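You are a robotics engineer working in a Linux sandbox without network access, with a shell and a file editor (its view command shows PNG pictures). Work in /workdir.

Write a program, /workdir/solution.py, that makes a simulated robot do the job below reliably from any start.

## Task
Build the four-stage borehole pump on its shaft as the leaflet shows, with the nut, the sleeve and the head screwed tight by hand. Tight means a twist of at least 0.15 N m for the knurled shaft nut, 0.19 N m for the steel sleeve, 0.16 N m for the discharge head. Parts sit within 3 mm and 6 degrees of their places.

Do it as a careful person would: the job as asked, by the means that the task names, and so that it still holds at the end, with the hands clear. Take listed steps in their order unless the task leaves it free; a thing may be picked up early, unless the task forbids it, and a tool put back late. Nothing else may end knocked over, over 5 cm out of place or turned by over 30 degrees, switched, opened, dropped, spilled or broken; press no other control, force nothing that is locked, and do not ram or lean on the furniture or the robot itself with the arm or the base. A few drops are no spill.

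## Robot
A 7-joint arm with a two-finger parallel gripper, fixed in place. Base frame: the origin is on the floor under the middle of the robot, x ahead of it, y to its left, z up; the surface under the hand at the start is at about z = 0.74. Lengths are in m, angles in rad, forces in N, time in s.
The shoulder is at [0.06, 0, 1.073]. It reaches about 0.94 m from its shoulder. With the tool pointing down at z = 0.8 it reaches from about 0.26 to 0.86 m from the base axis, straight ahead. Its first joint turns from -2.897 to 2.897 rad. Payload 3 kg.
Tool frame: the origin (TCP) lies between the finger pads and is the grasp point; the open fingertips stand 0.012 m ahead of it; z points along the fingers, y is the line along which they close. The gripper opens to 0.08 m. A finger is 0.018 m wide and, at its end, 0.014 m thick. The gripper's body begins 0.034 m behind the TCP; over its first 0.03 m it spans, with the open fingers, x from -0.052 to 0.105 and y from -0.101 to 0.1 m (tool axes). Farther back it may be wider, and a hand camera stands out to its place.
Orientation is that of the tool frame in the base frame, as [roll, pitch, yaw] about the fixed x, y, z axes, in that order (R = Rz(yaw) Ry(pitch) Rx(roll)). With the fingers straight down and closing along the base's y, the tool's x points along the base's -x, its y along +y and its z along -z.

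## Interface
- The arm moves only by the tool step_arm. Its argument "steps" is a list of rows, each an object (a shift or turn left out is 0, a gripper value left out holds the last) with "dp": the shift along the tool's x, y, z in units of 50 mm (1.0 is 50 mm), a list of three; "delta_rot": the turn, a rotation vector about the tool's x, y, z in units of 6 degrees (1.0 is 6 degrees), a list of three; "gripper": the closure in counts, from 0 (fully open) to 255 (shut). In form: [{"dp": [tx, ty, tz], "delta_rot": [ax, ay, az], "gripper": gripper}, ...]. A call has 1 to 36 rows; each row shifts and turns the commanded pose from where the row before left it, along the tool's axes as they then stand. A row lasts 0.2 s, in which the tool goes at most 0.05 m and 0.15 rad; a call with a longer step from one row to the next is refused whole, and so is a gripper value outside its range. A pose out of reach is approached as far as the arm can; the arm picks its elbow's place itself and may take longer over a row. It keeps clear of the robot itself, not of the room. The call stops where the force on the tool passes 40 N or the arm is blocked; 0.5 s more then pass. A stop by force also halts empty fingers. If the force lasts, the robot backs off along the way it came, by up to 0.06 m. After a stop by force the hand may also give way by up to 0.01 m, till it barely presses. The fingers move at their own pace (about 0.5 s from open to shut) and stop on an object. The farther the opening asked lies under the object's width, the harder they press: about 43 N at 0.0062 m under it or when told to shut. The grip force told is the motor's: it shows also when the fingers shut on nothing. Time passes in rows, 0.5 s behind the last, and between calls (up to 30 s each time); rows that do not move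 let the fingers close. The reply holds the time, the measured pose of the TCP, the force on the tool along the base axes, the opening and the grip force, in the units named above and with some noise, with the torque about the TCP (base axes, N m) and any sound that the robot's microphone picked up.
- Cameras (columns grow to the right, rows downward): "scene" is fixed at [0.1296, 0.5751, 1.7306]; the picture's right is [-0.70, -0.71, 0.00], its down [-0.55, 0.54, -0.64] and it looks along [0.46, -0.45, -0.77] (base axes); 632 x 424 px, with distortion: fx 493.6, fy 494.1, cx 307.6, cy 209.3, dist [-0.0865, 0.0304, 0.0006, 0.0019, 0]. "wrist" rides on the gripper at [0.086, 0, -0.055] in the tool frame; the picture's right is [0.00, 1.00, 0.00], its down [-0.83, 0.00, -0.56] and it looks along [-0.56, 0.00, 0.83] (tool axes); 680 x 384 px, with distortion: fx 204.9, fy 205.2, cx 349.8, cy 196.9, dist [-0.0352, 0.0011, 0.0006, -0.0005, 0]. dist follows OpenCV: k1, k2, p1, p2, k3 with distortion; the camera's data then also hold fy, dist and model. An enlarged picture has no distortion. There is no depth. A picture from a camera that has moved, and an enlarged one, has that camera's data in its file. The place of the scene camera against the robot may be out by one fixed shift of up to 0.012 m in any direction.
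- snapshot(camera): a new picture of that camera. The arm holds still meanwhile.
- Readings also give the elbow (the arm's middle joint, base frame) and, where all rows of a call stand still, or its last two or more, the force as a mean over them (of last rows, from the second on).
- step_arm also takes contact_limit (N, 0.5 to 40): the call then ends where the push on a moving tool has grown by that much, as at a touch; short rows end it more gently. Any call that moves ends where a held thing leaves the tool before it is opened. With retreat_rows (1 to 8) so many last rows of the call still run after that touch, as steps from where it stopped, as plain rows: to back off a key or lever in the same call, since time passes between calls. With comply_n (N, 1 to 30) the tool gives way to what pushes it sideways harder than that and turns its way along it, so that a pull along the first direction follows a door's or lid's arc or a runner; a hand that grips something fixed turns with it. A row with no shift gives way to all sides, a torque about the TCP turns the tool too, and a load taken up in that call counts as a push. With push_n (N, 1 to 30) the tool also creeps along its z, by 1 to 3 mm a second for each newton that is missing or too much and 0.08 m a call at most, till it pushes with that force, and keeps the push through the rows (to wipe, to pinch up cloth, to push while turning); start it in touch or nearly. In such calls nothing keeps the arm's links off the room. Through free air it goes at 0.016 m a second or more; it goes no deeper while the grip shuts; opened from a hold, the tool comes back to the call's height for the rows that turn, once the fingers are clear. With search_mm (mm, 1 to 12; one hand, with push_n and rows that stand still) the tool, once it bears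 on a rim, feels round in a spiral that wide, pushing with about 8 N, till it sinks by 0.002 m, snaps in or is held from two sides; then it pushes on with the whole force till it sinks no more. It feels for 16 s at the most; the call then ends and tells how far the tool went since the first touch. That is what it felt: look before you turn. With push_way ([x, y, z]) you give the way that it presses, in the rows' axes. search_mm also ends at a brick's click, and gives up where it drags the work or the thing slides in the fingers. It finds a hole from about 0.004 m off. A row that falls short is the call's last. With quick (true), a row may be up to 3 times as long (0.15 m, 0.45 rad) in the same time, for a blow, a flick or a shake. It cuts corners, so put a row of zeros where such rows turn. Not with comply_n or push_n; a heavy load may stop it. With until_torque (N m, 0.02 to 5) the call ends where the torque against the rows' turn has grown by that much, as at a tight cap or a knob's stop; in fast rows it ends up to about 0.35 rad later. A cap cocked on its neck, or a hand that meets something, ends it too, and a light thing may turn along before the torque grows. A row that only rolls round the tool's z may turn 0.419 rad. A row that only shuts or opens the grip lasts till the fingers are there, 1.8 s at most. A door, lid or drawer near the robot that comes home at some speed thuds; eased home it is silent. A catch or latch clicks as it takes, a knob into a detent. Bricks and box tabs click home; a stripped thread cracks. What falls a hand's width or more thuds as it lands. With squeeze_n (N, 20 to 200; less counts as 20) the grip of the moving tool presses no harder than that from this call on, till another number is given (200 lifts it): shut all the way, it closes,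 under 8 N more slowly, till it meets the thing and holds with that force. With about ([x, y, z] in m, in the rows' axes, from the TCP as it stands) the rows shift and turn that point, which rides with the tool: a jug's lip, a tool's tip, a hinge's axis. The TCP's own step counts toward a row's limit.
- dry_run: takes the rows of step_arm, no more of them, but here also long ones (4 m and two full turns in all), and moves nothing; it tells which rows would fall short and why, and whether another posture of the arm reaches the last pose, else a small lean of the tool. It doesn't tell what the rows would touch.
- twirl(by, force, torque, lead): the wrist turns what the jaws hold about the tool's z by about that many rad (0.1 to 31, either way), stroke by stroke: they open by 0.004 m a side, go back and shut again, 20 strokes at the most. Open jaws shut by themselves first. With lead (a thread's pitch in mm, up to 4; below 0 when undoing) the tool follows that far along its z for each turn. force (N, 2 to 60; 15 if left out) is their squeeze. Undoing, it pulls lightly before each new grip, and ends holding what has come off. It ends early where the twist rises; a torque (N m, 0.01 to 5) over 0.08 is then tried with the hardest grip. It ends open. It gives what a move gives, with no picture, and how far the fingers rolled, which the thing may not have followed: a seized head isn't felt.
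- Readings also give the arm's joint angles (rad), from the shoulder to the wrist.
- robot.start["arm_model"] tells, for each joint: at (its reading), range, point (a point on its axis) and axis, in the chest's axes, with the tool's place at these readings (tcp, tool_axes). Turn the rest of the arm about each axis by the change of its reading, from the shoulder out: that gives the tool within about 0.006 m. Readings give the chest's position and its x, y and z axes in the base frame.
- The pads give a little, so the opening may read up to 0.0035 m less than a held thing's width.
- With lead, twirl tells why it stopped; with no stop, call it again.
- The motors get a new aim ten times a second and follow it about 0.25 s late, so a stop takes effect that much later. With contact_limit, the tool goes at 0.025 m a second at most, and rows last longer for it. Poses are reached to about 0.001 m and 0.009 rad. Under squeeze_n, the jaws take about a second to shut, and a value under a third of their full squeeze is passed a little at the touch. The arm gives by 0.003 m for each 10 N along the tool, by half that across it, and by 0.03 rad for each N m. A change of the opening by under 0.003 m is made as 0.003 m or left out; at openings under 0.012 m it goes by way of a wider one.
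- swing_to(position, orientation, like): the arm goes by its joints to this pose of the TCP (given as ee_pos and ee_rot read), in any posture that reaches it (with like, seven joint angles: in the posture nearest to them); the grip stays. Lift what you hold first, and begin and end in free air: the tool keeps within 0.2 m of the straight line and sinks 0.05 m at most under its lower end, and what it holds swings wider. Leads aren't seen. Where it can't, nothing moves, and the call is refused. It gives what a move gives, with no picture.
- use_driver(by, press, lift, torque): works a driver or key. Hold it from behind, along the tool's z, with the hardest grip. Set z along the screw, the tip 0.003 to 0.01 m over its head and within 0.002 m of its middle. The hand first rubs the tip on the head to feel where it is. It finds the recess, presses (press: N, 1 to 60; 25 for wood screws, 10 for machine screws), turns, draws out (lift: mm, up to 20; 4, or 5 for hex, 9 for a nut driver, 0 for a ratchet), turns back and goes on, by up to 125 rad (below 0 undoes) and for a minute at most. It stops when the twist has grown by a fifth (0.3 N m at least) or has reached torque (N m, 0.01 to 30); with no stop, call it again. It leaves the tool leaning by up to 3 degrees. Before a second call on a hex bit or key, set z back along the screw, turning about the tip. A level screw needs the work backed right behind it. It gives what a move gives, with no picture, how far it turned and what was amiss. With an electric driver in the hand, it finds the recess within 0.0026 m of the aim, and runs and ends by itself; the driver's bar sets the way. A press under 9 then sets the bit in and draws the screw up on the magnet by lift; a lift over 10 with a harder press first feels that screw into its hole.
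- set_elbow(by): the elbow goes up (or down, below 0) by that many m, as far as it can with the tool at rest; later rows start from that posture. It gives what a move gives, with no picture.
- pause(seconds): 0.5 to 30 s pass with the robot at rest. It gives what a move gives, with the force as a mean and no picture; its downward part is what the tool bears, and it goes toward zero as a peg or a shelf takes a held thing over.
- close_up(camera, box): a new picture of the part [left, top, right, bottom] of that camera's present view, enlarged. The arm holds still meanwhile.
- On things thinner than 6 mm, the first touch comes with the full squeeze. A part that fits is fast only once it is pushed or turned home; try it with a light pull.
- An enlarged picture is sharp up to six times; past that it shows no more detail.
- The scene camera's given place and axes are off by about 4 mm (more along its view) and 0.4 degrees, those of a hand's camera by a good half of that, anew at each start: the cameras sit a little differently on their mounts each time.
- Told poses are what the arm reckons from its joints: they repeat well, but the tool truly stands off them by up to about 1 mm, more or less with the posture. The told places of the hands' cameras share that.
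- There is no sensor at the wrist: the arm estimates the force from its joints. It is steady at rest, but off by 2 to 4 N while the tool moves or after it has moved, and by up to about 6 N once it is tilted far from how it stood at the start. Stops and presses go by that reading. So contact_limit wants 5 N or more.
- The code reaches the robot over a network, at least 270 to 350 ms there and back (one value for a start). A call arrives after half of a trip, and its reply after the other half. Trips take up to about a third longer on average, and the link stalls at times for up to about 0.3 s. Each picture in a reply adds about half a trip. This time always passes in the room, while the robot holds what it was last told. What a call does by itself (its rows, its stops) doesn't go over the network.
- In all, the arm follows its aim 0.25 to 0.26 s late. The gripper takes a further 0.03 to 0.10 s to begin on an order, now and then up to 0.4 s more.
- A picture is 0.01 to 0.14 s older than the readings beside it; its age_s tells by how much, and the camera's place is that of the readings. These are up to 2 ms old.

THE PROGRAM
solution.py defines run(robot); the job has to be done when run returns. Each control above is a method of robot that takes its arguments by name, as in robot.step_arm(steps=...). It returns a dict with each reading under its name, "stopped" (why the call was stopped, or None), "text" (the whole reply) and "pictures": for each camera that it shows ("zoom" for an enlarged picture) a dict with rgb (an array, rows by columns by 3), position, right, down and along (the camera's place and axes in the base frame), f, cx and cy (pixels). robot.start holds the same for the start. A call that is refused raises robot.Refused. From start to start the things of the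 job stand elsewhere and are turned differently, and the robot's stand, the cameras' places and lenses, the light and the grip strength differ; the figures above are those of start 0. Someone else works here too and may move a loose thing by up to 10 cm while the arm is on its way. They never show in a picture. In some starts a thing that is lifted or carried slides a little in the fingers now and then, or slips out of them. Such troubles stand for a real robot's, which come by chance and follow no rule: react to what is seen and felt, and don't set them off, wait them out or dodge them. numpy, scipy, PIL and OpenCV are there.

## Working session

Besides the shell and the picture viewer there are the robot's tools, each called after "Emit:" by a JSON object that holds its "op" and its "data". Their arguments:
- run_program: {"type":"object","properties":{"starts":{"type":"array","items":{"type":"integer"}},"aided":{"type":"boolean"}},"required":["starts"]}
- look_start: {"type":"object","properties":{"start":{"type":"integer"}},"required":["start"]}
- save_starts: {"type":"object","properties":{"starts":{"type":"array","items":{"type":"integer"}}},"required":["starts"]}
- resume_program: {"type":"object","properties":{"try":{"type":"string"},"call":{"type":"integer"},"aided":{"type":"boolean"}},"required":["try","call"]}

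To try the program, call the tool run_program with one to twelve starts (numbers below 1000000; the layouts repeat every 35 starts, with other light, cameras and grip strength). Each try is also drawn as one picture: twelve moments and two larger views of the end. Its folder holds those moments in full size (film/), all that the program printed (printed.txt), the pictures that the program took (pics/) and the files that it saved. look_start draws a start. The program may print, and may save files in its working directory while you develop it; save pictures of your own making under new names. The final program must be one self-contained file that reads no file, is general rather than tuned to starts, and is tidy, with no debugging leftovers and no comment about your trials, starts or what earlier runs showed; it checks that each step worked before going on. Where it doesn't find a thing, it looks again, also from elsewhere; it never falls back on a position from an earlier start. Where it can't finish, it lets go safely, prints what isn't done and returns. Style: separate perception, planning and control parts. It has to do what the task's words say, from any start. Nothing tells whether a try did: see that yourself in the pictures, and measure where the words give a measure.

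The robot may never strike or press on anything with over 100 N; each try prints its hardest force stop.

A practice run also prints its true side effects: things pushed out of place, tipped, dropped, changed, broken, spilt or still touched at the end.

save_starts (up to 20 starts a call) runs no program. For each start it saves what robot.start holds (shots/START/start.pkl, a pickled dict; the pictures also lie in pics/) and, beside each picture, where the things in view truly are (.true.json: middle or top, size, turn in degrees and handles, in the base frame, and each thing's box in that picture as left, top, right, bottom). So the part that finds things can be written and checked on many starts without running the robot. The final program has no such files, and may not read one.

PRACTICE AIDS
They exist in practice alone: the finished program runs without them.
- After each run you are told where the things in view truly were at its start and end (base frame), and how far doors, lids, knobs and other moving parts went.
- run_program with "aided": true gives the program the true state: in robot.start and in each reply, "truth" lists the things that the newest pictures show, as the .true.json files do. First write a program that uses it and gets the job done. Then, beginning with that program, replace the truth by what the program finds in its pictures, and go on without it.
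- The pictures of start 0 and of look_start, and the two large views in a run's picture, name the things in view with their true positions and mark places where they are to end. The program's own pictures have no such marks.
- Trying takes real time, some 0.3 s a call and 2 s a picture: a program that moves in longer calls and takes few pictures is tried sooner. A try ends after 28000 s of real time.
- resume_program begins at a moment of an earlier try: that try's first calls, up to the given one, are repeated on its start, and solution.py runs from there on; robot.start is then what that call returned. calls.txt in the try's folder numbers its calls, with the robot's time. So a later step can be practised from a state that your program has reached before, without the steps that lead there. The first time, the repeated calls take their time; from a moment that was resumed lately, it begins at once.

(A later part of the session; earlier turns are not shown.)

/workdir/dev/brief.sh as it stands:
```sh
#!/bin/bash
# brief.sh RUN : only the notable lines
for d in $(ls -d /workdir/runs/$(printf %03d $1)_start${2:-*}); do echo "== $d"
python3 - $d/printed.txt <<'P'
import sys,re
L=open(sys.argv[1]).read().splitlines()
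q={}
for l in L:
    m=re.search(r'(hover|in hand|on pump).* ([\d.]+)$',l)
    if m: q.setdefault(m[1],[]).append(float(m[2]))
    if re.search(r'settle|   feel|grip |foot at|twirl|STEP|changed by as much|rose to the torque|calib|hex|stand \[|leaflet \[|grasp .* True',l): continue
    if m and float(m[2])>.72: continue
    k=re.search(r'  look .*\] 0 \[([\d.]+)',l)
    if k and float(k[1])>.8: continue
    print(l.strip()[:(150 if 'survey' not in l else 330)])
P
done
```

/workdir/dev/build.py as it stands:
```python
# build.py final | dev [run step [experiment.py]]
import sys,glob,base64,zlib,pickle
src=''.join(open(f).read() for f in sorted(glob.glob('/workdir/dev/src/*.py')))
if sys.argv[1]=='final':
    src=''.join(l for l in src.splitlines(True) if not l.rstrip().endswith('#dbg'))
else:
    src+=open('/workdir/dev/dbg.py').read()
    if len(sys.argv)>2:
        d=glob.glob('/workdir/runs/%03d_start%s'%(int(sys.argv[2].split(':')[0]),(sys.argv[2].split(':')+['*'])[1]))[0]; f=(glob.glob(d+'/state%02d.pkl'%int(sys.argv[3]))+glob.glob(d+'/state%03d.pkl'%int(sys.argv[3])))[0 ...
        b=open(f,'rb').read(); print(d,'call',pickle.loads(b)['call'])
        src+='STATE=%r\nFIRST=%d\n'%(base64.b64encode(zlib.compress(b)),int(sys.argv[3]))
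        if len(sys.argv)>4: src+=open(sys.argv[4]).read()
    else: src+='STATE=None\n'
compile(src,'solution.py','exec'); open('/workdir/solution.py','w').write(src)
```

Emit:
{"op": "resume_program", "data": {"try": "026_start2", "call": 30}}

```text
start 2: the program ran to its end; ended at 134 s after 32 calls; force stops 0; side effects: none; picture: runs/031_start2/film.png
truly, at the start (base frame, m): stage impeller middle [0.65, -0.171, 0.751], turned -155.0 degrees; diffuser bowl middle [0.588, -0.407, 0.751], turned -130.0 degrees; stage impeller middle [0.48, 0.219, 0.751], turned 85.0 degrees; diffuser bowl middle [0.421, -0.25, 0.751], turned -109.0 degrees; stage impeller middle [0.669, 0.155, 0.751], turned 80.0 degrees; diffuser bowl middle [0.78, -0.309, 0.751], turned -109.0 degrees; stage impeller middle [0.442, -0.009, 0.751], turned 16.0 degrees; diffuser bowl middle [0.524, -0.163, 0.751], turned 7.0 degrees; shaft bush middle [0.717, 0.079, 0.746], turned 62.0 degrees; valve seat middle [0.579, 0.219, 0.758], turned -45.0 degrees; check valve middle [0.53, 0.05, 0.752], turned -60.0 degrees; knurled shaft nut middle [0.789, 0.002, 0.746], turned 39.0 degrees; steel sleeve middle [0.555, -0.293, 0.768], turned -154.0 degrees; discharge head middle [0.755, -0.112, 0.759], turned -133.0 degrees
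truly, at the end (base frame, m): stage impeller middle [0.65, -0.171, 0.751], turned -155.0 degrees; diffuser bowl middle [0.588, -0.407, 0.751], turned -130.0 degrees; stage impeller middle [0.48, 0.219, 0.751], turned 85.0 degrees; diffuser bowl middle [0.421, -0.25, 0.751], turned -109.0 degrees; stage impeller middle [0.669, 0.155, 0.751], turned 80.0 degrees; diffuser bowl middle [0.78, -0.309, 0.751], turned -109.0 degrees; stage impeller middle [0.442, -0.009, 0.751], turned 16.0 degrees; diffuser bowl middle [0.524, -0.163, 0.751], turned 7.0 degrees; shaft bush middle [0.717, 0.079, 0.746], turned 62.0 degrees; valve seat middle [0.579, 0.219, 0.758], turned -45.0 degrees; check valve middle [0.53, 0.05, 0.752], turned -60.0 degrees; knurled shaft nut middle [0.789, 0.002, 0.746], turned 39.0 degrees; steel sleeve middle [0.555, -0.293, 0.768], turned -154.0 degrees; discharge head middle [0.755, -0.112, 0.759], turned -133.0 degrees
 2.54 -2.31  1.1  -0.3 ] [0.1852, -0.042, 1.3718] None time_s: 125.4 ee_pos: [0.5219, -0.2889, 0.9495] ee_rot: [-3.063, -1.433, -1.166] force: [-2.9, 0.2, 
[61 133 p1] [-0.6, 0.54, 1, 0, 0, 0] [-0.33  0.06 -0.28  2.19  0.02  0.89 -0.01] [0.1451, -0.0528, 1.384] [ 0.432  -0.255   1.2078]
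[62 134 p1]   -> [-0.33  0.06 -0.28  2.19  0.02  0.89 -0.01] [0.1451, -0.0528, 1.384] None time_s: 134.0 ee_pos: [0.5055, -0.3049, 1.0008] ee_rot: [-3.141, 0.004, 2.541] force: [0.4, 2.3, 0.3
END [62, 134.0, 1]
```

```bash
cd /workdir; cat runs/031_start2/printed.txt | cut -c1-200
```

```text
[31 0 p1] start [ 0.01  0.5  -0.65  1.51  0.31  1.23 -0.18] [0.2688, -0.0489, 1.3189] [ 0.576  -0.2895  1.2674]
[32 56 p1]   -> [-0.09  0.47 -0.52  1.52  0.24  1.22 -0.14] [0.262, -0.06, 1.3228] None time_s: 55.5 ee_pos: [0.6525, -0.3337, 1.0602] ee_rot: [-3.138, 0.002, 2.63] force: [0.9, -0.5, 0.7]
[34 62 p1] [-0.83, 0.54, 0.95, -1.48, 0, 1.57] [ 0.18  0.68 -0.7   1.98 -0.92  1.44 -0.72] [0.3129, -0.009, 1.2792] [ 0.5398 -0.2292  1.0417]
[35 63 p1]   -> [-0.14  0.57 -0.34  1.97 -1.08  1.59 -0.64] [0.29, -0.0601, 1.297] None time_s: 63.1 ee_pos: [0.4249, -0.3987, 0.9498] ee_rot: [-3.102, -1.476, -2.443] force: [-2.3, 1.9, -
[37 68 p1] [-0.83, 0.54, 1, 0, 0, 1] [-0.45  0.07 -0.39  2.18  0.03  0.9  -1.03] [0.1341, -0.0701, 1.383] [ 0.3658 -0.3345  1.2077]
[38 70 p1]   -> [-0.45  0.07 -0.39  2.18  0.03  0.9  -1.02] [0.1341, -0.0701, 1.383] None time_s: 69.5 ee_pos: [0.4248, -0.399, 1.0001] ee_rot: [3.14, -0.003, -2.967] force: [0.9, 1.2, 0.1] 
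[40 76 p1] [-0.6, 0.54, 0.95, 1.28, -0.74, -0.9] [-0.59  0.35 -0.38  2.33  1.74  1.52 -0.69] [0.1919, -0.1248, 1.344] [ 0.308  -0.3529  1.0457]
[41 77 p1]   -> [-0.59  0.35 -0.38  2.33  1.74  1.52 -0.69] [0.1919, -0.1248, 1.344] None time_s: 77.0 ee_pos: [0.5062, -0.3052, 0.9505] ee_rot: [1.669, -0.376, 1.979] force: [1.4, 1.2, 1.4]
[43 82 p1] [-0.6, 0.54, 1, 0, 0, 0] [-0.32  0.06 -0.28  2.19  0.02  0.89 -0.01] [0.1459, -0.053, 1.3842] [ 0.4327 -0.2551  1.2073]
[44 84 p1]   -> [-0.32  0.06 -0.28  2.19  0.02  0.88 -0.01] [0.1459, -0.053, 1.3842] None time_s: 83.6 ee_pos: [0.5063, -0.3062, 1.001] ee_rot: [-3.14, 0.009, 2.539] force: [1.1, 1.4, -0.3] 
[46 90 p1] [-0.6, 0.5, 0.95, -1.28, -0.74, 2.1] [-0.13  0.25 -0.08  2.45 -1.64  1.41 -0.44] [0.216, -0.026, 1.3588] [ 0.4476 -0.0812  1.0475]
[47 92 p1]   -> [-0.13  0.25 -0.08  2.45 -1.64  1.41 -0.45] [0.215, -0.0261, 1.359] None time_s: 91.6 ee_pos: [0.472, -0.2825, 0.9501] ee_rot: [3.123, -1.478, -1.625] force: [-3.0, 0.3, -0.
[49 98 p1] [-0.6, 0.54, 1, 0, 0, 0] [-0.32  0.06 -0.29  2.19  0.02  0.89 -0.01] [0.147, -0.053, 1.3832] [ 0.4332 -0.2562  1.2071]
[50 100 p1]   -> [-0.32  0.06 -0.29  2.19  0.02  0.89 -0.02] [0.147, -0.053, 1.3832] None time_s: 99.6 ee_pos: [0.5061, -0.3056, 1.0002] ee_rot: [3.142, 0.002, 2.54] force: [0.2, 0.8, -0.8] 
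[52 107 p1] [-0.6, 0.45, 0.97, 0, 1.2, 3] [-0.64  0.62  0.05  1.57 -0.01  2.15 -2.98] [0.263, -0.147, 1.2821] [ 0.5643 -0.3456  1.1273]
[53 108 p1]   -> [-0.65  0.62  0.05  1.57 -0.01  2.15 -2.98] [0.2628, -0.147, 1.2829] None time_s: 108.2 ee_pos: [0.4315, -0.2544, 0.9698] ee_rot: [2.794, 1.174, -0.977] force: [-0.1, 1.3, 0.
[55 116 p1] [-0.6, 0.54, 1, 0, 0, 0] [-0.34  0.06 -0.26  2.19  0.02  0.89 -0.03] [0.1461, -0.053, 1.3839] [ 0.4324 -0.2546  1.2067]
[56 117 p1]   -> [-0.34  0.06 -0.26  2.19  0.02  0.89 -0.02] [0.1461, -0.053, 1.3839] None time_s: 116.8 ee_pos: [0.5056, -0.3039, 0.9996] ee_rot: [3.138, 0.001, 2.549] force: [0.3, 0.8, 0.2]
[58 124 p1] [-0.56, 0.545, 0.95, -0.72, -1.24, 2.61] [-0.26  0.16 -0.1   2.54 -2.31  1.1  -0.3 ] [0.1852, -0.042, 1.3718] [ 0.4044 -0.1314  1.0595]
[59 125 p1]   -> [-0.26  0.16 -0.1   2.54 -2.31  1.1  -0.3 ] [0.1852, -0.042, 1.3718] None time_s: 125.4 ee_pos: [0.5219, -0.2889, 0.9495] ee_rot: [-3.063, -1.433, -1.166] force: [-2.9, 0.2, 
[61 133 p1] [-0.6, 0.54, 1, 0, 0, 0] [-0.33  0.06 -0.28  2.19  0.02  0.89 -0.01] [0.1451, -0.0528, 1.384] [ 0.432  -0.255   1.2078]
[62 134 p1]   -> [-0.33  0.06 -0.28  2.19  0.02  0.89 -0.01] [0.1451, -0.0528, 1.384] None time_s: 134.0 ee_pos: [0.5055, -0.3049, 1.0008] ee_rot: [-3.141, 0.004, 2.541] force: [0.4, 2.3, 0.3
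END [62, 134.0, 1]                                                                                                                                                                                      
```

```bash
cd /workdir; python3 dev/build.py dev
```

```text
(no output)
```

Emit:
{"op": "run_program", "data": {"starts": [1,3,4,5]}}

```text
start 1: the program ran to its end; ended at 501 s after 292 calls; force stops 0; side effects: none; picture: runs/032_start1/film.png
truly, at the start (base frame, m): stage impeller middle [0.43, 0.338, 0.751], turned 95.0 degrees; diffuser bowl middle [0.532, 0.357, 0.751], turned 31.0 degrees; stage impeller middle [0.19, 0.396, 0.751], turned 77.0 degrees; diffuser bowl middle [0.653, 0.322, 0.751], turned -137.0 degrees; stage impeller middle [0.328, 0.602, 0.751], turned 143.0 degrees; diffuser bowl middle [0.333, 0.379, 0.751], turned 134.0 degrees; stage impeller middle [0.259, 0.432, 0.751], turned 111.0 degrees; diffuser bowl middle [0.69, 0.237, 0.751], turned -164.0 degrees; shaft bush middle [0.589, 0.581, 0.746], turned 170.0 degrees; valve seat middle [0.301, 0.809, 0.758], turned 29.0 degrees; check valve middle [0.42, 0.554, 0.752], turned 115.0 degrees; knurled shaft nut middle [0.539, 0.534, 0.746], turned -105.0 degrees; steel sleeve middle [0.778, 0.343, 0.768], turned 129.0 degrees; discharge head middle [0.603, 0.486, 0.759], turned 64.0 degrees
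truly, at the end (base frame, m): diffuser bowl middle [0.463, 0.464, 0.804], turned 49.0 degrees; stage impeller middle [0.19, 0.396, 0.751], turned 77.0 degrees; diffuser bowl middle [0.464, 0.463, 0.826], turned -113.0 degrees; diffuser bowl middle [0.463, 0.463, 0.857], turned 13.0 degrees; stage impeller middle [0.463, 0.463, 0.849], turned 75.0 degrees; diffuser bowl middle [0.69, 0.237, 0.751], turned -164.0 degrees; shaft bush middle [0.589, 0.581, 0.746], turned 170.0 degrees; valve seat middle [0.301, 0.809, 0.758], turned 29.0 degrees; check valve middle [0.42, 0.554, 0.752], turned 115.0 degrees; knurled shaft nut middle [0.539, 0.534, 0.746], turned -105.0 degrees; steel sleeve middle [0.778, 0.343, 0.768], turned 129.0 degrees; discharge head middle [0.603, 0.486, 0.759], turned 64.0 degrees; leaflet middle [0.656, 0.734, 0.873], turned -47.0 degrees
 stuck where the fingers cannot reach it.
[289 497 p82] STEP 5 diffuser bowl [0.916, 0.305, -0.066, 1.936, 0.021, 0.899, 0.145]
[291 498 p83]   on pump [-0.25  0.13  8.79] 0.4533441288656167 0.74
Step 6: the diffuser bowl is stuck where the fingers cannot reach it.
Stopped because the diffuser bowl is stuck where the fingers cannot reach it. Not done: diffuser bowl, stage impeller, diffuser bowl, shaft bush, shaft nut, valve seat, check valve, steel sleeve, discharge head.
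END [292, 500.5, 83]

start 3: the program ran to its end; ended at 2495 s after 1073 calls; force stops 0; side effects: none; picture: runs/032_start3/film.png
truly, at the start (base frame, m): stage impeller middle [0.62, -0.213, 0.751], turned -87.0 degrees; diffuser bowl middle [0.736, -0.218, 0.751], turned -36.0 degrees; stage impeller middle [0.637, 0.206, 0.751], turned -94.0 degrees; diffuser bowl middle [0.416, -0.124, 0.751], turned -172.0 degrees; stage impeller middle [0.701, 0.19, 0.751], turned -80.0 degrees; diffuser bowl middle [0.593, -0.391, 0.751], turned -41.0 degrees; stage impeller middle [0.501, -0.015, 0.751], turned -68.0 degrees; diffuser bowl middle [0.797, -0.316, 0.751], turned -158.0 degrees; shaft bush middle [0.556, 0.316, 0.746], turned 29.0 degrees; valve seat middle [0.705, 0.089, 0.758], turned 109.0 degrees; check valve middle [0.56, 0.103, 0.752], turned -171.0 degrees; knurled shaft nut middle [0.745, -0.076, 0.746], turned -22.0 degrees; steel sleeve middle [0.44, -0.342, 0.768], turned 35.0 degrees; discharge head middle [0.675, -0.31, 0.759], turned -91.0 degrees
truly, at the end (base frame, m): valve seat middle [0.605, -0.1, 0.899], turned 113.0 degrees; check valve middle [0.605, -0.1, 0.925], turned 161.0 degrees; steel sleeve middle [0.605, -0.1, 0.856], turned 84.0 degrees; discharge head middle [0.605, -0.1, 0.939], turned -69.0 degrees; leaflet middle [0.942, 0.015, 0.873], turned -101.0 degrees
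0.1556  0.1638] 0.5068375008963877 0.93
[1067 2466 p237]    feel [-0.3355  0.6105  0.1362] [-0.8  0.5  2.2]
[1069 2468 p237]    settle [-0.2355  0.5105 -0.4638] [0.0954 0.1112 0.1221]
[1070 2491 p237]    ! the twist at the wrist rose to the torque asked for None [ 0.6051 -0.0994  0.9544] [-1.1 -0.2  2.8] 0.0653 
[1070 2491 p237]    twirl [ 0.6051 -0.0994  0.9544] 0.0653 0.593 3
[1072 2493 p238]   on pump [0.2955 0.3254 0.0082] 0.31614437821696767 0.96
The pump is built.
END [1073, 2494.9, 238]

start 4: the program ran to its end; ended at 1130 s after 489 calls; force stops 0; side effects: none; picture: runs/032_start4/film.png
truly, at the start (base frame, m): stage impeller middle [0.425, 0.587, 0.751], turned 34.0 degrees; diffuser bowl middle [0.369, 0.341, 0.751], turned -123.0 degrees; stage impeller middle [0.296, 0.503, 0.751], turned -104.0 degrees; diffuser bowl middle [0.451, 0.199, 0.751], turned 112.0 degrees; stage impeller middle [0.171, 0.587, 0.751], turned -47.0 degrees; diffuser bowl middle [0.574, 0.132, 0.751], turned 136.0 degrees; stage impeller middle [0.24, 0.684, 0.751], turned -169.0 degrees; diffuser bowl middle [0.627, 0.212, 0.751], turned 141.0 degrees; shaft bush middle [0.66, 0.386, 0.746], turned -57.0 degrees; valve seat middle [0.361, 0.639, 0.758], turned 174.0 degrees; check valve middle [0.547, 0.61, 0.752], turned 6.0 degrees; knurled shaft nut middle [0.466, 0.545, 0.746], turned 30.0 degrees; steel sleeve middle [0.808, 0.339, 0.768], turned -177.0 degrees; discharge head middle [0.623, 0.477, 0.759], turned 152.0 degrees
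truly, at the end (base frame, m): valve seat middle [0.499, 0.428, 0.899], turned 169.0 degrees; check valve middle [0.499, 0.427, 0.925], turned -3.0 degrees; steel sleeve middle [0.499, 0.428, 0.856], turned -39.0 degrees; discharge head middle [0.499, 0.428, 0.939], turned 86.0 degrees; leaflet middle [0.705, 0.725, 0.873], turned -42.0 degrees
mp [0.2397 0.006  0.8165] 0.4240528554057165 0.97
[484 1100 p103]    feel [-0.312  -0.8069 -0.1165] [-1.   2.5 -0.9]
[485 1101 p103]    settle [-0.112   0.1931  0.1835] [ 0.083  -0.0378 -0.2307]
[486 1126 p103]    ! the twist at the wrist rose to the torque asked for None [0.498  0.4285 0.9555] [ 0.1  0.4 -0.3] 0.0647 
[486 1126 p103]    twirl [0.498  0.4285 0.9555] 0.0647 2.129 3
[488 1128 p104]   on pump [0.1599 0.2724 0.244 ] 0.0990833724605947 0.97
The pump is built.
END [489, 1130.2, 104]

start 5: the program ran to its end; ended at 1696 s after 669 calls; force stops 0; side effects: none; picture: runs/032_start5/film.png
truly, at the start (base frame, m): stage impeller middle [0.698, 0.527, 0.751], turned -135.0 degrees; diffuser bowl middle [0.567, 0.216, 0.751], turned 52.0 degrees; stage impeller middle [0.369, 0.209, 0.751], turned -171.0 degrees; diffuser bowl middle [0.648, 0.161, 0.751], turned 91.0 degrees; stage impeller middle [0.487, 0.258, 0.751], turned -87.0 degrees; diffuser bowl middle [0.768, 0.25, 0.751], turned -156.0 degrees; stage impeller middle [0.328, 0.419, 0.751], turned 180.0 degrees; diffuser bowl middle [0.539, 0.456, 0.751], turned 51.0 degrees; shaft bush middle [0.503, 0.383, 0.746], turned 156.0 degrees; valve seat middle [0.47, 0.496, 0.758], turned 159.0 degrees; check valve middle [0.811, 0.183, 0.752], turned 106.0 degrees; knurled shaft nut middle [0.626, 0.445, 0.746], turned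 114.0 degrees; steel sleeve middle [0.801, 0.023, 0.768], turned 6.0 degrees; discharge head middle [0.696, 0.385, 0.759], turned -143.0 degrees
truly, at the end (base frame, m): valve seat middle [0.605, 0.322, 0.899], turned 148.0 degrees; check valve middle [0.604, 0.322, 0.925], turned 125.0 degrees; steel sleeve middle [0.605, 0.322, 0.856], turned -83.0 degrees; discharge head middle [0.605, 0.322, 0.939], turned -115.0 degrees; leaflet middle [0.9, 0.532, 0.873], turned -43.0 degrees
[0.2915 0.0622 0.7106] 0.45407455369929434 0.96
[660 1663 p148]    feel [ 0.3277 -0.3366 -0.1106] [ 0.3 -0.4  0.7]
[665 1668 p148]    settle [-0.2723  0.3634 -0.8106] [ 0.1105 -0.3781  0.1052]
[666 1692 p148]    ! the twist at the wrist rose to the torque asked for None [0.6044 0.322  0.9546] [-0.2  0.4  1.8] 0.0646 
[666 1692 p148]    twirl [0.6044 0.322  0.9546] 0.0646 1.03 3
[668 1693 p149]   on pump [-0.3392  0.2264 -0.1505] 0.4124849118317715 0.93
The pump is built.
END [669, 1695.6, 149]
```

```bash
cd /workdir; dev/brief.sh 32
```

```text
== /workdir/runs/032_start1
[30 54 p18] survey [('seat', 0.302, 0.811), ('impeller', 0.327, 0.593), ('impeller', 0.191, 0.391), ('bowl', 0.333, 0.383), ('impeller', 0.261, 0.425), ('impeller', 0.431, 0.331), ('sleeve', 0.776, 0.342), ('head', 0.603, 0.482), ('bowl', 0.691, 0.237), ('bowl', 0.655, 0.323), ('bowl', 0.531, 0.359), ('valve', 0.426, 0.554), ('n
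[80 136 p28]   hover [3.16 4.18] 0.06
Step 3: the stage impeller is no longer where it was.
[84 143 p29]   on pump [-0.17  0.02 -3.04] 0.6043202301762086 0.0
[86 145 p30]   on pump [-0.04  0.1  -2.61] 0.5275866217455037 0.38
[89 149 p31]   look stage impeller [0.3494 0.599  0.7509] [21.54 -2.27] 0 [0.07, 0.07, 0.06, 0.06, 0.06]
[120 207 p38]    ! stopped in row 7: the held thing left the tool; the commanded pose is  thud [0.3332 0.3783 0.883 ] [ 0.  -1.  -1.2] 0.0015
Step 4: the diffuser bowl slipped in the fingers.
[134 232 p44] survey [('seat', 0.304, 0.811), ('bowl', 0.357, 0.333), ('impeller', 0.261, 0.425), ('impeller', 0.193, 0.391), ('sleeve', 0.779, 0.341), ('head', 0.602, 0.484), ('bowl', 0.653, 0.321), ('bowl', 0.691, 0.235), ('nut', 0.539, 0.535), ('nut', 0.424, 0.562), ('bush', 0.59, 0.582)]
[137 238 p45]   on pump [ 0.19  0.06 -3.17] 0.7099631894509536 0.0
[139 240 p46]   on pump [-0.18  0.55 -3.08] 1.3767462982142178 0.0
[142 244 p47]   look diffuser bowl [0.3555 0.332  0.751 ] [-1.75 -1.1 ] 180 [0.67, 0.67, 0.74, 0.27]
[143 244 p47]   grasp [ 0.8435  0.4444  0.7587 -0.3159 -0.4176 -0.6477] False 0.07 8.9
[149 258 p48]   set down [ 0.66  0.42  0.77 -1.04  0.02  1.55] 90
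[160 287 p49]    swung [ 0.63 -0.3   0.01  2.37  0.    1.07 -1.5 ]
[162 288 p50]   look diffuser bowl [0.3959 0.2369 0.766 ] [ -1.36 -13.52] 90 [0.21, 0.19, 0.13, 0.18]
[185 328 p55]   on pump [ 0.4602 -0.5099 -0.8514] 0.6604571349284213 0.7
[203 358 p59]   on pump [ 0.2427 -0.1941 -0.8251] 0.2614160795329891 0.71
[206 363 p60]   look diffuser bowl [0.4193 0.2227 0.751 ] [-1.87 -0.34] 180 [0.69, 0.69, 0.83]
[207 363 p60]   grasp [0.55 0.42 0.76 0.52 0.04 1.65] False 0.07 8.9
[213 374 p61]   set down [ 0.51  0.44  0.77 -1.05  0.02  1.55] 90
[224 398 p62]    swung [ 0.48 -0.3   0.    2.38  0.    1.06 -1.51]
[226 399 p63]   look diffuser bowl [0.4516 0.206  0.766 ] [-1.83  0.28] 90 [0.89, 0.26, 0.2]
[227 399 p63]   grasp [ 0.48  0.44  0.77  0.44 -0.    1.57] False 0.07 3.2
[233 412 p64]   set down [ 0.49  0.44  0.76 -0.87  0.    1.57] 15
[235 415 p64]    ! stopped in row 1: the held thing left the tool; the commanded pose is  None [0.4509 0.2052 0.8351] [-0.2  0.1 -0.1] 0.0
Step 6: the diffuser bowl slipped in the fingers.
[249 441 p70] survey [('seat', 0.302, 0.812), ('bush', 0.591, 0.58), ('valve', 0.419, 0.548), ('impeller', 0.193, 0.391), ('bowl', 0.459, 0.155), ('sleeve', 0.78, 0.343), ('head', 0.604, 0.484), ('bowl', 0.691, 0.239), ('nut', 0.54, 0.536)]
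[252 447 p71]   on pump [ 0.53 -0.13 -1.73] 1.0153384670795407 0.43
[254 449 p72]   on pump [ 0.716  -0.1655 -1.1682] 1.341328570413069 0.38
[257 454 p73]   look diffuser bowl [0.4572 0.1551 0.751 ] [-2.03  0.04] 0 [0.66, 0.66, 0.65, 0.28]
[260 460 p74]   hover [ 0.0152 -0.3558] 0.69
[265 471 p75]   in hand [-0.2155 -0.7158  0.4703] [-0.0118 -0.1607  0.    ] 0.71
[277 487 p76]   on pump [ 0.1566 -0.2417 -0.5043] 0.8725144357770745 0.51
Step 6: the diffuser bowl is not in its place.
Step 6: the diffuser bowl is stuck where the fingers cannot reach it.
Step 6: the diffuser bowl is stuck where the fingers cannot reach it.
Step 6: the diffuser bowl is stuck where the fingers cannot reach it.
Step 6: the diffuser bowl is stuck where the fingers cannot reach it.
Step 6: the diffuser bowl is stuck where the fingers cannot reach it.
Step 6: the diffuser bowl is stuck where the fingers cannot reach it.
Stopped because the diffuser bowl is stuck where the fingers cannot reach it. Not done: diffuser bowl, stage impeller, diffuser bowl, shaft bush, shaf
END [292, 500.5, 83]
== /workdir/runs/032_start3
[30 53 p18] survey [('impeller', 0.69, 0.188), ('bush', 0.554, 0.314), ('seat', 0.713, 0.093), ('impeller', 0.628, 0.2), ('sleeve', 0.438, -0.345), ('valve', 0.555, 0.101), ('bowl', 0.416, -0.122), ('impeller', 0.496, -0.02), ('head', 0.67, -0.311), ('bowl', 0.796, -0.317), ('bowl', 0.736, -0.216), ('bowl', 0.592, -0.393), ('imp
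Step 1: the stage impeller sits askew in the fingers.
[43 77 p21]   set down [ 0.5097  0.4434  0.7663 -0.1638 -0.092  -1.059 ] 0
[47 84 p22]   set down [ 0.5014  0.4455  0.7647 -0.0639 -0.0366 -1.0506] 0
[56 100 p24]   on pump [-0.04 -0.03 19.44] 0.09140488499654591 0.31
[58 102 p25]   on pump [ 0.02 -0.06  5.69] 0.43080927622606646 0.22
Step 1: the stage impeller sits askew in the fingers.
[72 126 p28]   set down [ 0.0949  0.4172  0.7718 -0.1718 -0.0956 -1.063 ] 0
[77 133 p29]   set down [ 0.0831  0.4202  0.7689  0.0098  0.0056 -1.0512] 0
[78 137 p29]    ! stopped in row 5: the held thing left the tool; the commanded pose is  None [0.479  0.0348 0.795 ] [-0.1  1.1  1.8] 0.0
Step 1: the stage impeller slipped in the fingers.
[92 162 p35] survey [('seat', 0.711, 0.09), ('impeller', 0.628, 0.2), ('impeller', 0.446, 0.208), ('impeller', 0.69, 0.184), ('bush', 0.554, 0.316), ('sleeve', 0.441, -0.341), ('valve', 0.555, 0.101), ('bowl', 0.414, -0.125), ('impeller', 0.474, 0.03), ('head', 0.671, -0.309), ('bowl', 0.592, -0.393), ('bowl', 0.736, -0.219), ('
[95 167 p36]   on pump [ 0.05 -0.02 13.08] 0.09266832408541233 0.36
[97 169 p37]   on pump [-0.01 -0.06  5.37] 0.3146238709853406 0.23
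Step 5: the stage impeller sits askew in the fingers.
[200 338 p56]   set down [-0.4822  0.4176  0.7674 -0.1623 -0.0905 -1.0619] 0
[204 343 p57]   set down [-0.4929  0.4197  0.7652  0.0265  0.0152 -1.0512] 0
[213 359 p59]   on pump [0.0211 0.0571 0.5689] 0.34520269729569136 0.41
[215 361 p60]   on pump [-0.2216 -0.2183 -0.6947] 0.7445416546845134 0.35
Step 5: the stage impeller sits askew in the fingers.
[228 383 p63]   set down [-0.4846  0.4184  0.7662 -0.1622 -0.091  -1.0594] 0
[233 390 p64]   set down [-0.4901  0.4193  0.7656  0.0371  0.0211 -1.054 ] 0
[242 405 p66]   on pump [ 0.2006 -0.118  -0.4222] 0.6259896950999084 0.43
[244 407 p67]   on pump [0.1212 0.1359 0.5462] 0.45932078371583934 0.32
Step 5: the stage impeller sits askew in the fingers.
[257 430 p70]   set down [-0.4871  0.4184  0.7665 -0.1646 -0.0929 -1.0569] 0
[261 436 p71]   set down [-0.4956  0.4205  0.7676 -0.0117 -0.0068 -1.0485] 0
[270 452 p73]   on pump [ 0.0385  0.0305 -0.2771] 0.3235258276415407 0.39
[272 454 p74]   on pump [-0.2254 -0.2331 -1.0495] 0.862292281155684 0.32
[276 462 p74]    swung [-0.54 -0.3   0.04  2.38  0.01  1.06  1.04]
Step 5: the stage impeller sits askew in the fingers.
[288 482 p77]   set down [-0.4853  0.4183  0.7708 -0.1394 -0.0784 -1.0588] 0
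[293 489 p78]   set down [-0.4953  0.4204  0.7677  0.0078  0.0045 -1.0488] 0
[302 504 p80]   on pump [-0.07  0.07  6.84] 0.41585777133566726 0.36
[304 506 p81]   on pump [0.1947 0.2078 0.4124] 0.710588239358977 0.36
Step 5: the stage impeller sits askew in the fingers.
[317 529 p84]   set down [-0.4861  0.4186  0.7665 -0.1741 -0.0981 -1.058 ] 0
[321 535 p85]   set down [-0.4965  0.4207  0.7644  0.0056  0.0032 -1.0476] 0
[330 550 p87]   on pump [0.0489 0.0849 0.4842] 0.4761220886154632 0.41
[332 552 p88]   on pump [-0.05 -0.19 -1.34] 1.3958417817819386 0.32
[336 560 p88]    swung [-0.55 -0.3   0.05  2.37  0.01  1.07  1.03]
Step 5: the stage impeller sits askew in the fingers.
[348 581 p91]   set down [-0.4829  0.4181  0.7713 -0.1682 -0.094  -1.0612] 0
[353 588 p92]   set down [-0.4958  0.4205  0.7691  0.0247  0.0142 -1.0483] 0
[362 603 p94]   on pump [ 0.023  -0.0591  0.1937] 0.3952420263041183 0.41
[364 605 p95]   on pump [ 0.08 -0.12 -2.14] 0.7129031047118759 0.34
[374 625 p97]    ! stopped in row 7: the held thing left the tool; the commanded pose is  thud [ 0.5101 -0.1649  0.9237] [-0.3  1.2  1.6] 0.0
Step 5: the stage impeller slipped in the fingers.
[381 638 p98]    swung [ 0.07  0.41 -0.    1.48  0.    1.25  0.  ]
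[391 655 p103] survey [('seat', 0.708, 0.089), ('bush', 0.554, 0.315), ('valve', 0.555, 0.099), ('impeller', 0.448, 0.208), ('nut', 0.745, -0.076), ('sleeve', 0.438, -0.344), ('impeller', 0.486, -0.172), ('head', 0.67, -0.311), ('bowl', 0.798, -0.314), ('bowl', 0.594, -0.391)]
[394 661 p104]   on pump [ 0.06 -0.09 -1.8 ] 0.1625855870286369 0.29
[396 663 p105]   on pump [-0.06  0.01  5.54] 0.584010420501988 0.31
[425 708 p110]   grasp [-0.4058  0.8007  0.762   0.0515 -0.0704  0.6313] False 0.068 2.1
[431 720 p111]   set down [-0.4979  0.4198  0.7622  0.0001 -0.093   0.001 ] 0
[488 816 p120]    swung [-0.58  0.35 -0.06  1.57  0.02  1.22 -0.2 ]
[505 842 p124]   on pump [-0.25    0.5171 -0.8138] 0.2060149310693661 0.69
[619 1179 p145]   look steel sleeve [ 0.4395 -0.3422  0.768 ] [1.65 1.49] 90 [0.86, 0.2]
[620 1179 p145]   grasp [-0.8   0.5   0.77  0.09 -0.01  1.42] False 0.074 3.6
[626 1194 p146]   set down [-0.71  0.52  0.85  1.48  0.   -1.57] 0
[632 1207 p147]   set down [-0.71  0.52  0.85  1.24  0.   -1.57] 0
The head finds no thread in this end of the sleeve; the sleeve is turned over.
[704 1406 p160]   set down [ 0.2355  0.4449  0.7752 -0.0012  0.0021  0.5243] 0
[731 1565 p164]   set down [-0.6   0.54  0.88  0.    0.    1.57] 180
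[740 1582 p166]   on pump [-0.05 -0.02 -5.26] 0.19522376380398526 0.0
[742 1584 p167]   on pump [-0.03  0.23 -3.51] 0.2350014099851046 0.0
[749 1594 p170]   look steel sleeve [ 0.5085 -0.3085  0.8105] [-0.4488 -0.522 ] 180 [0.85, 0.85]
[750 1594 p170]   grasp [-0.6   0.54  0.85  1.46 -0.28  1.38] False 0.074 8.8
[756 1607 p171]   set down [-0.53  0.55  0.77 -0.09  0.01  1.5 ] 90
[761 1615 p172]   set down [-0.53  0.55  0.77 -0.17  0.01  1.5 ] 90
[769 1628 p174]   look steel sleeve [ 0.5298 -0.319   0.768 ] [ 20.1  -11.24] 90 [0.8, 0.25, 0.55]
[770 1628 p174]   grasp [-0.66  0.57  0.77 -0.   -0.    1.63] False 0.074 3.3
[776 1640 p175]   set down [-0.6   0.55  0.85  1.57  0.   -1.57] 0
[778 1650 p175]    ! stopped in row 33: the held thing left the tool; the commanded pose is None [ 0.5098 -0.3163  0.9139] [-0.6 -1.2  0. ] 0.0
Step 13: the steel sleeve slipped in the fingers.
[792 1678 p181] survey [('head', 0.49, 0.101), ('sleeve', 0.662, -0.274)]
[795 1683 p182]   on pump [-0.29  0.1  -3.12] 0.28091268330938607 0.0
[797 1685 p183]   on pump [ 0.51  0.08 -3.72] 0.4307317344673592 0.0
[823 1716 p189]   on pump [-0.3877  0.1885 -0.9944] 0.42642845292538817 0.5
[825 1718 p190]   on pump [ 0.19  0.28 -3.45] 0.23898383381155244 0.0
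[832 1727 p193]   look steel sleeve [ 0.6615 -0.2722  0.768 ] [-0.1   1.56] 90 [0.83, 0.18]
[833 1727 p193]   grasp [-0.48  0.67  0.77  0.    0.    1.93] False 0.074 3.5
[839 1742 p194]   set down [-0.6   0.55  0.85  1.57  0.   -1.57] 180
The head finds no thread in this end of the sleeve; the sleeve is turned over.
[915 1951 p207]   set down [ 0.2368  0.4451  0.776   0.0014 -0.0024  0.5229] 0
[944 2114 p211]   set down [-0.6   0.55  0.88 -0.   -0.    2.1 ] 180
[948 2120 p212]   set down [-0.61  0.55  0.89  0.02  0.01  2.1 ] 180
[956 2133 p214]   on pump [ 0.24 -1.01  7.09] 0.8474545725904825 0.41
[958 2136 p215]   on pump [ 0.18  0.06 -2.3 ] 0.11189208736405526 0.29
[966 2146 p218]   grasp [-0.6   0.54  0.85  1.48 -0.11  1.49] False 0.074 8.9
[972 2159 p219]   set down [-0.53  0.55  0.77 -0.08  0.01  1.5 ] 90
[977 2168 p220]   set down [-0.53  0.55  0.77 -0.21  0.01  1.5 ] 90
[985 2180 p222]   look steel sleeve [ 0.5144 -0.3115  0.768 ] [ 4.95 -1.7 ] 90 [0.71, 0.3, 0.65]
[986 2180 p222]   grasp [-0.67  0.55  0.77  0.    0.    1.64] False 0.074 3.3
[992 2193 p223]   set down [-0.6   0.55  0.85  1.57 -0.   -1.57] 0
[998 2207 p224]   set down [-0.6   0.54  0.85  1.44  0.   -1.57] 0
The pump is built.
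END [1073, 2494.9, 238]
== /workdir/runs/032_start4
[30 54 p18] survey [('seat', 0.368, 0.647), ('impeller', 0.238, 0.675), ('impeller', 0.42, 0.577), ('impeller', 0.172, 0.579), ('bowl', 0.368, 0.345), ('bowl', 0.576, 0.133), ('bowl', 0.452, 0.201), ('impeller', 0.298, 0.495), ('sleeve', 0.808, 0.342), ('valve', 0.548, 0.606), ('head', 0.622, 0.473), ('bowl', 0.628, 0.213), ('nu
[231 381 p55]   grasp [ 0.9315  0.6796  0.7559 -0.2417 -0.1006 -1.1765] False 0.04 3.0
[237 392 p56]   set down [ 1.1929  0.5447  0.7564 -0.2294 -0.1326 -1.0468] 0
[338 681 p73]   look steel sleeve [0.8076 0.3404 0.768 ] [-0.69 -1.48] 90 [0.84, 0.27]
[339 681 p73]   grasp [ 0.4439  0.7886  0.768  -0.0336 -0.0805 -0.3952] False 0.074 3.3
[345 693 p74]   set down [ 0.36  0.55  0.85  1.48 -0.   -1.57] 0
[393 851 p83]   grasp [ 0.7039  0.7379  0.776  -0.1388  0.222   0.5588] False 0.061 2.5
[399 865 p84]   set down [ 0.36  0.54  0.78 -0.26  0.    1.57] 0
[401 870 p84]    ! stopped in row 6: the held thing left the tool; the commanded pose is  thud [0.6155 0.3404 0.9214] [-0.5  3.2  0.1] 0.0056
Step 14: the discharge head slipped in the fingers.
[415 893 p90] survey [('head', 0.609, 0.493)]
[417 897 p91]   on pump [ 0.0444  0.3674 -0.468 ] 0.8445004920041022 0.4
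[419 898 p92]   on pump [ 0.245   0.4835 -1.0143] 1.2279400816395276 0.41
[421 902 p93]   look discharge head [0.6092 0.4892 0.7592] [-0.33 -3.61] 180 [0.56, 0.56, 0.9]
[422 902 p93]   grasp [0.73 0.74 0.77 0.3  0.17 2.08] False 0.076 9.5
[428 919 p94]   set down [ 0.34  0.54  0.77  0.96  0.01 -1.56] 105
[439 945 p96]   look discharge head [0.5771 0.1925 0.7662] [6.97 0.76] 105 [0.77, 0.32, 0.21, 0.34, 0.27, 0.38, 0.71, 0.35, 0.63]
[440 945 p96]   grasp [ 0.34  0.55  0.77 -0.61 -0.05 -1.49] False 0.076 3.6
[446 974 p97]   set down [ 0.35  0.54  0.76  0.88  0.01 -1.56] 20
The pump is built.
END [489, 1130.2, 104]
== /workdir/runs/032_start5
[30 53 p18] survey [('impeller', 0.691, 0.524), ('seat', 0.474, 0.505), ('bowl', 0.537, 0.456), ('bowl', 0.567, 0.218), ('impeller', 0.327, 0.412), ('impeller', 0.483, 0.252), ('impeller', 0.367, 0.204), ('bush', 0.502, 0.383), ('sleeve', 0.803, 0.022), ('valve', 0.809, 0.182), ('head', 0.694, 0.384), ('bowl', 0.769, 0.252), ('b
[75 126 p27]   grasp [ 0.691   0.8275  0.764  -0.0541 -0.2561 -0.2082] False 0.034 2.9
[81 139 p28]   set down [ 1.2665  0.5448  0.7642  0.     -0.26    0.0001] 0
[223 363 p53]   on pump [-0.35   -0.0633 -0.0869] 0.10344039037471545 0.69
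[250 400 p58]   grasp [ 0.67  0.72  0.76 -0.17 -0.02 -1.44] False 0.04 3.2
[256 411 p59]   set down [ 0.8998  0.495   0.7558 -0.1541 -0.0891 -1.0469] 0
[344 689 p75]   look steel sleeve [0.8011 0.024  0.768 ] [-1.92  1.63] 90 [0.79, 0.25, 0.73]
[345 689 p75]   grasp [ 0.0289  0.7061  0.768   0.0065 -0.087   0.0744] False 0.074 3.3
[351 700 p76]   set down [ 0.06  0.57  0.85 -1.29 -0.74  2.09] 0
[352 703 p76]    ! stopped in row 5: the held thing left the tool; the commanded pose is  thud [0.7669 0.0204 0.8368] [-0.1  0.1  1.4] 0.0134
Step 13: the steel sleeve slipped in the fingers.
[366 728 p82] survey [('sleeve', 0.794, -0.039), ('head', 0.694, 0.382)]
[369 733 p83]   on pump [-0.96 -0.4  -3.65] 0.7103679845532207 0.0
[371 736 p84]   on pump [-0.06  0.18 -3.07] 0.15711587190307147 0.0
[378 744 p87]   look steel sleeve [ 0.7925 -0.0381  0.768 ] [-1.95  1.16] 90 [0.72, 0.29, 0.66]
[379 744 p87]   grasp [-0.0603  0.6985  0.768   0.015  -0.086   0.1726] False 0.074 3.3
[385 756 p88]   set down [ 0.06  0.57  0.85 -1.29 -0.74  2.09] 0
[387 764 p88]    ! stopped in row 24: the held thing left the tool; the commanded pose is None [0.6503 0.0231 0.9173] [ 1.7 -0.6 -0.4] 0.0
Step 13: the steel sleeve slipped in the fingers.
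[400 789 p92]    swung [-0.12 -0.3  -0.01  2.38 -0.    1.07 -0.  ]
[404 794 p94] survey [('head', 0.693, 0.385), ('sleeve', 0.698, 0.076)]
[407 800 p95]   on pump [-0.97 -0.26 -3.61] 0.6898842667236039 0.0
[409 802 p96]   on pump [ 0.06 -0.17 -3.72] 0.18571004869984944 0.0
[449 945 p106]   grasp [ 0.5451  0.7431  0.776  -0.3891  0.1975  1.101 ] False 0.061 3.0
[455 960 p107]   set down [ 0.9   0.55  0.78 -0.43  0.    1.57] 0
The head finds no thread in this end of the sleeve; the sleeve is turned over.
[490 1018 p113]   set down [ 0.9     0.5444  0.7757 -0.0008  0.0005  1.0473] 0
[527 1302 p118]    ! it has come off its thread and is still held None [0.605  0.3207 0.931 ] [ 0.7  0.  -1.8] 0.0554
[530 1311 p118]   set down [ 0.17  0.52  0.88 -0.01 -0.    2.09] 179
[531 1317 p118]    ! stopped in row 24: the held thing left the tool; the commanded pose is None [0.5872 0.1299 0.9444] [0.4 0.3 1.1] 0.0
Step 13: the steel sleeve slipped in the fingers.
[538 1331 p119]    swung [ 1.47  0.4   0.04  1.5  -0.01  1.24  0.  ]
[548 1348 p124] survey [('sleeve', 0.589, 0.146), ('head', 0.396, 0.423)]
[551 1353 p125]   on pump [-0.8  -0.22 -1.41] 0.5990144837345274 0.47
[553 1355 p126]   on pump [ 0.01  0.15 -2.39] 0.10075504429718689 0.31
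[555 1358 p127]   on pump [-1.07 -0.08 -2.63] 0.7530529811414305 0.49
[557 1360 p128]   on pump [-0.03  0.34 -2.15] 0.3403701070156969 0.31
[565 1367 p131]   grasp [ 0.2685  0.5515  0.8476  1.1939 -0.8806  0.9353] False 0.074 8.9
[571 1380 p132]   set down [ 0.24  0.52  0.77 -0.09  0.01  1.5 ] 90
[576 1389 p133]   set down [ 0.24  0.52  0.77 -0.17  0.01  1.5 ] 90
[585 1407 p134]    swung [ 0.26 -0.09 -0.08  2.15 -0.01  1.08 -1.47]
[587 1409 p135]   look steel sleeve [0.5699 0.0891 0.768 ] [-2.92  2.58] 90 [0.79, 0.31, 0.74]
[588 1409 p135]   grasp [0.1  0.52 0.77 0.   0.   1.63] False 0.074 3.3
[594 1421 p136]   set down [ 0.17  0.52  0.85 -1.37 -0.79  2.09] 0
The pump is built.
END [669, 1695.6, 149]
```

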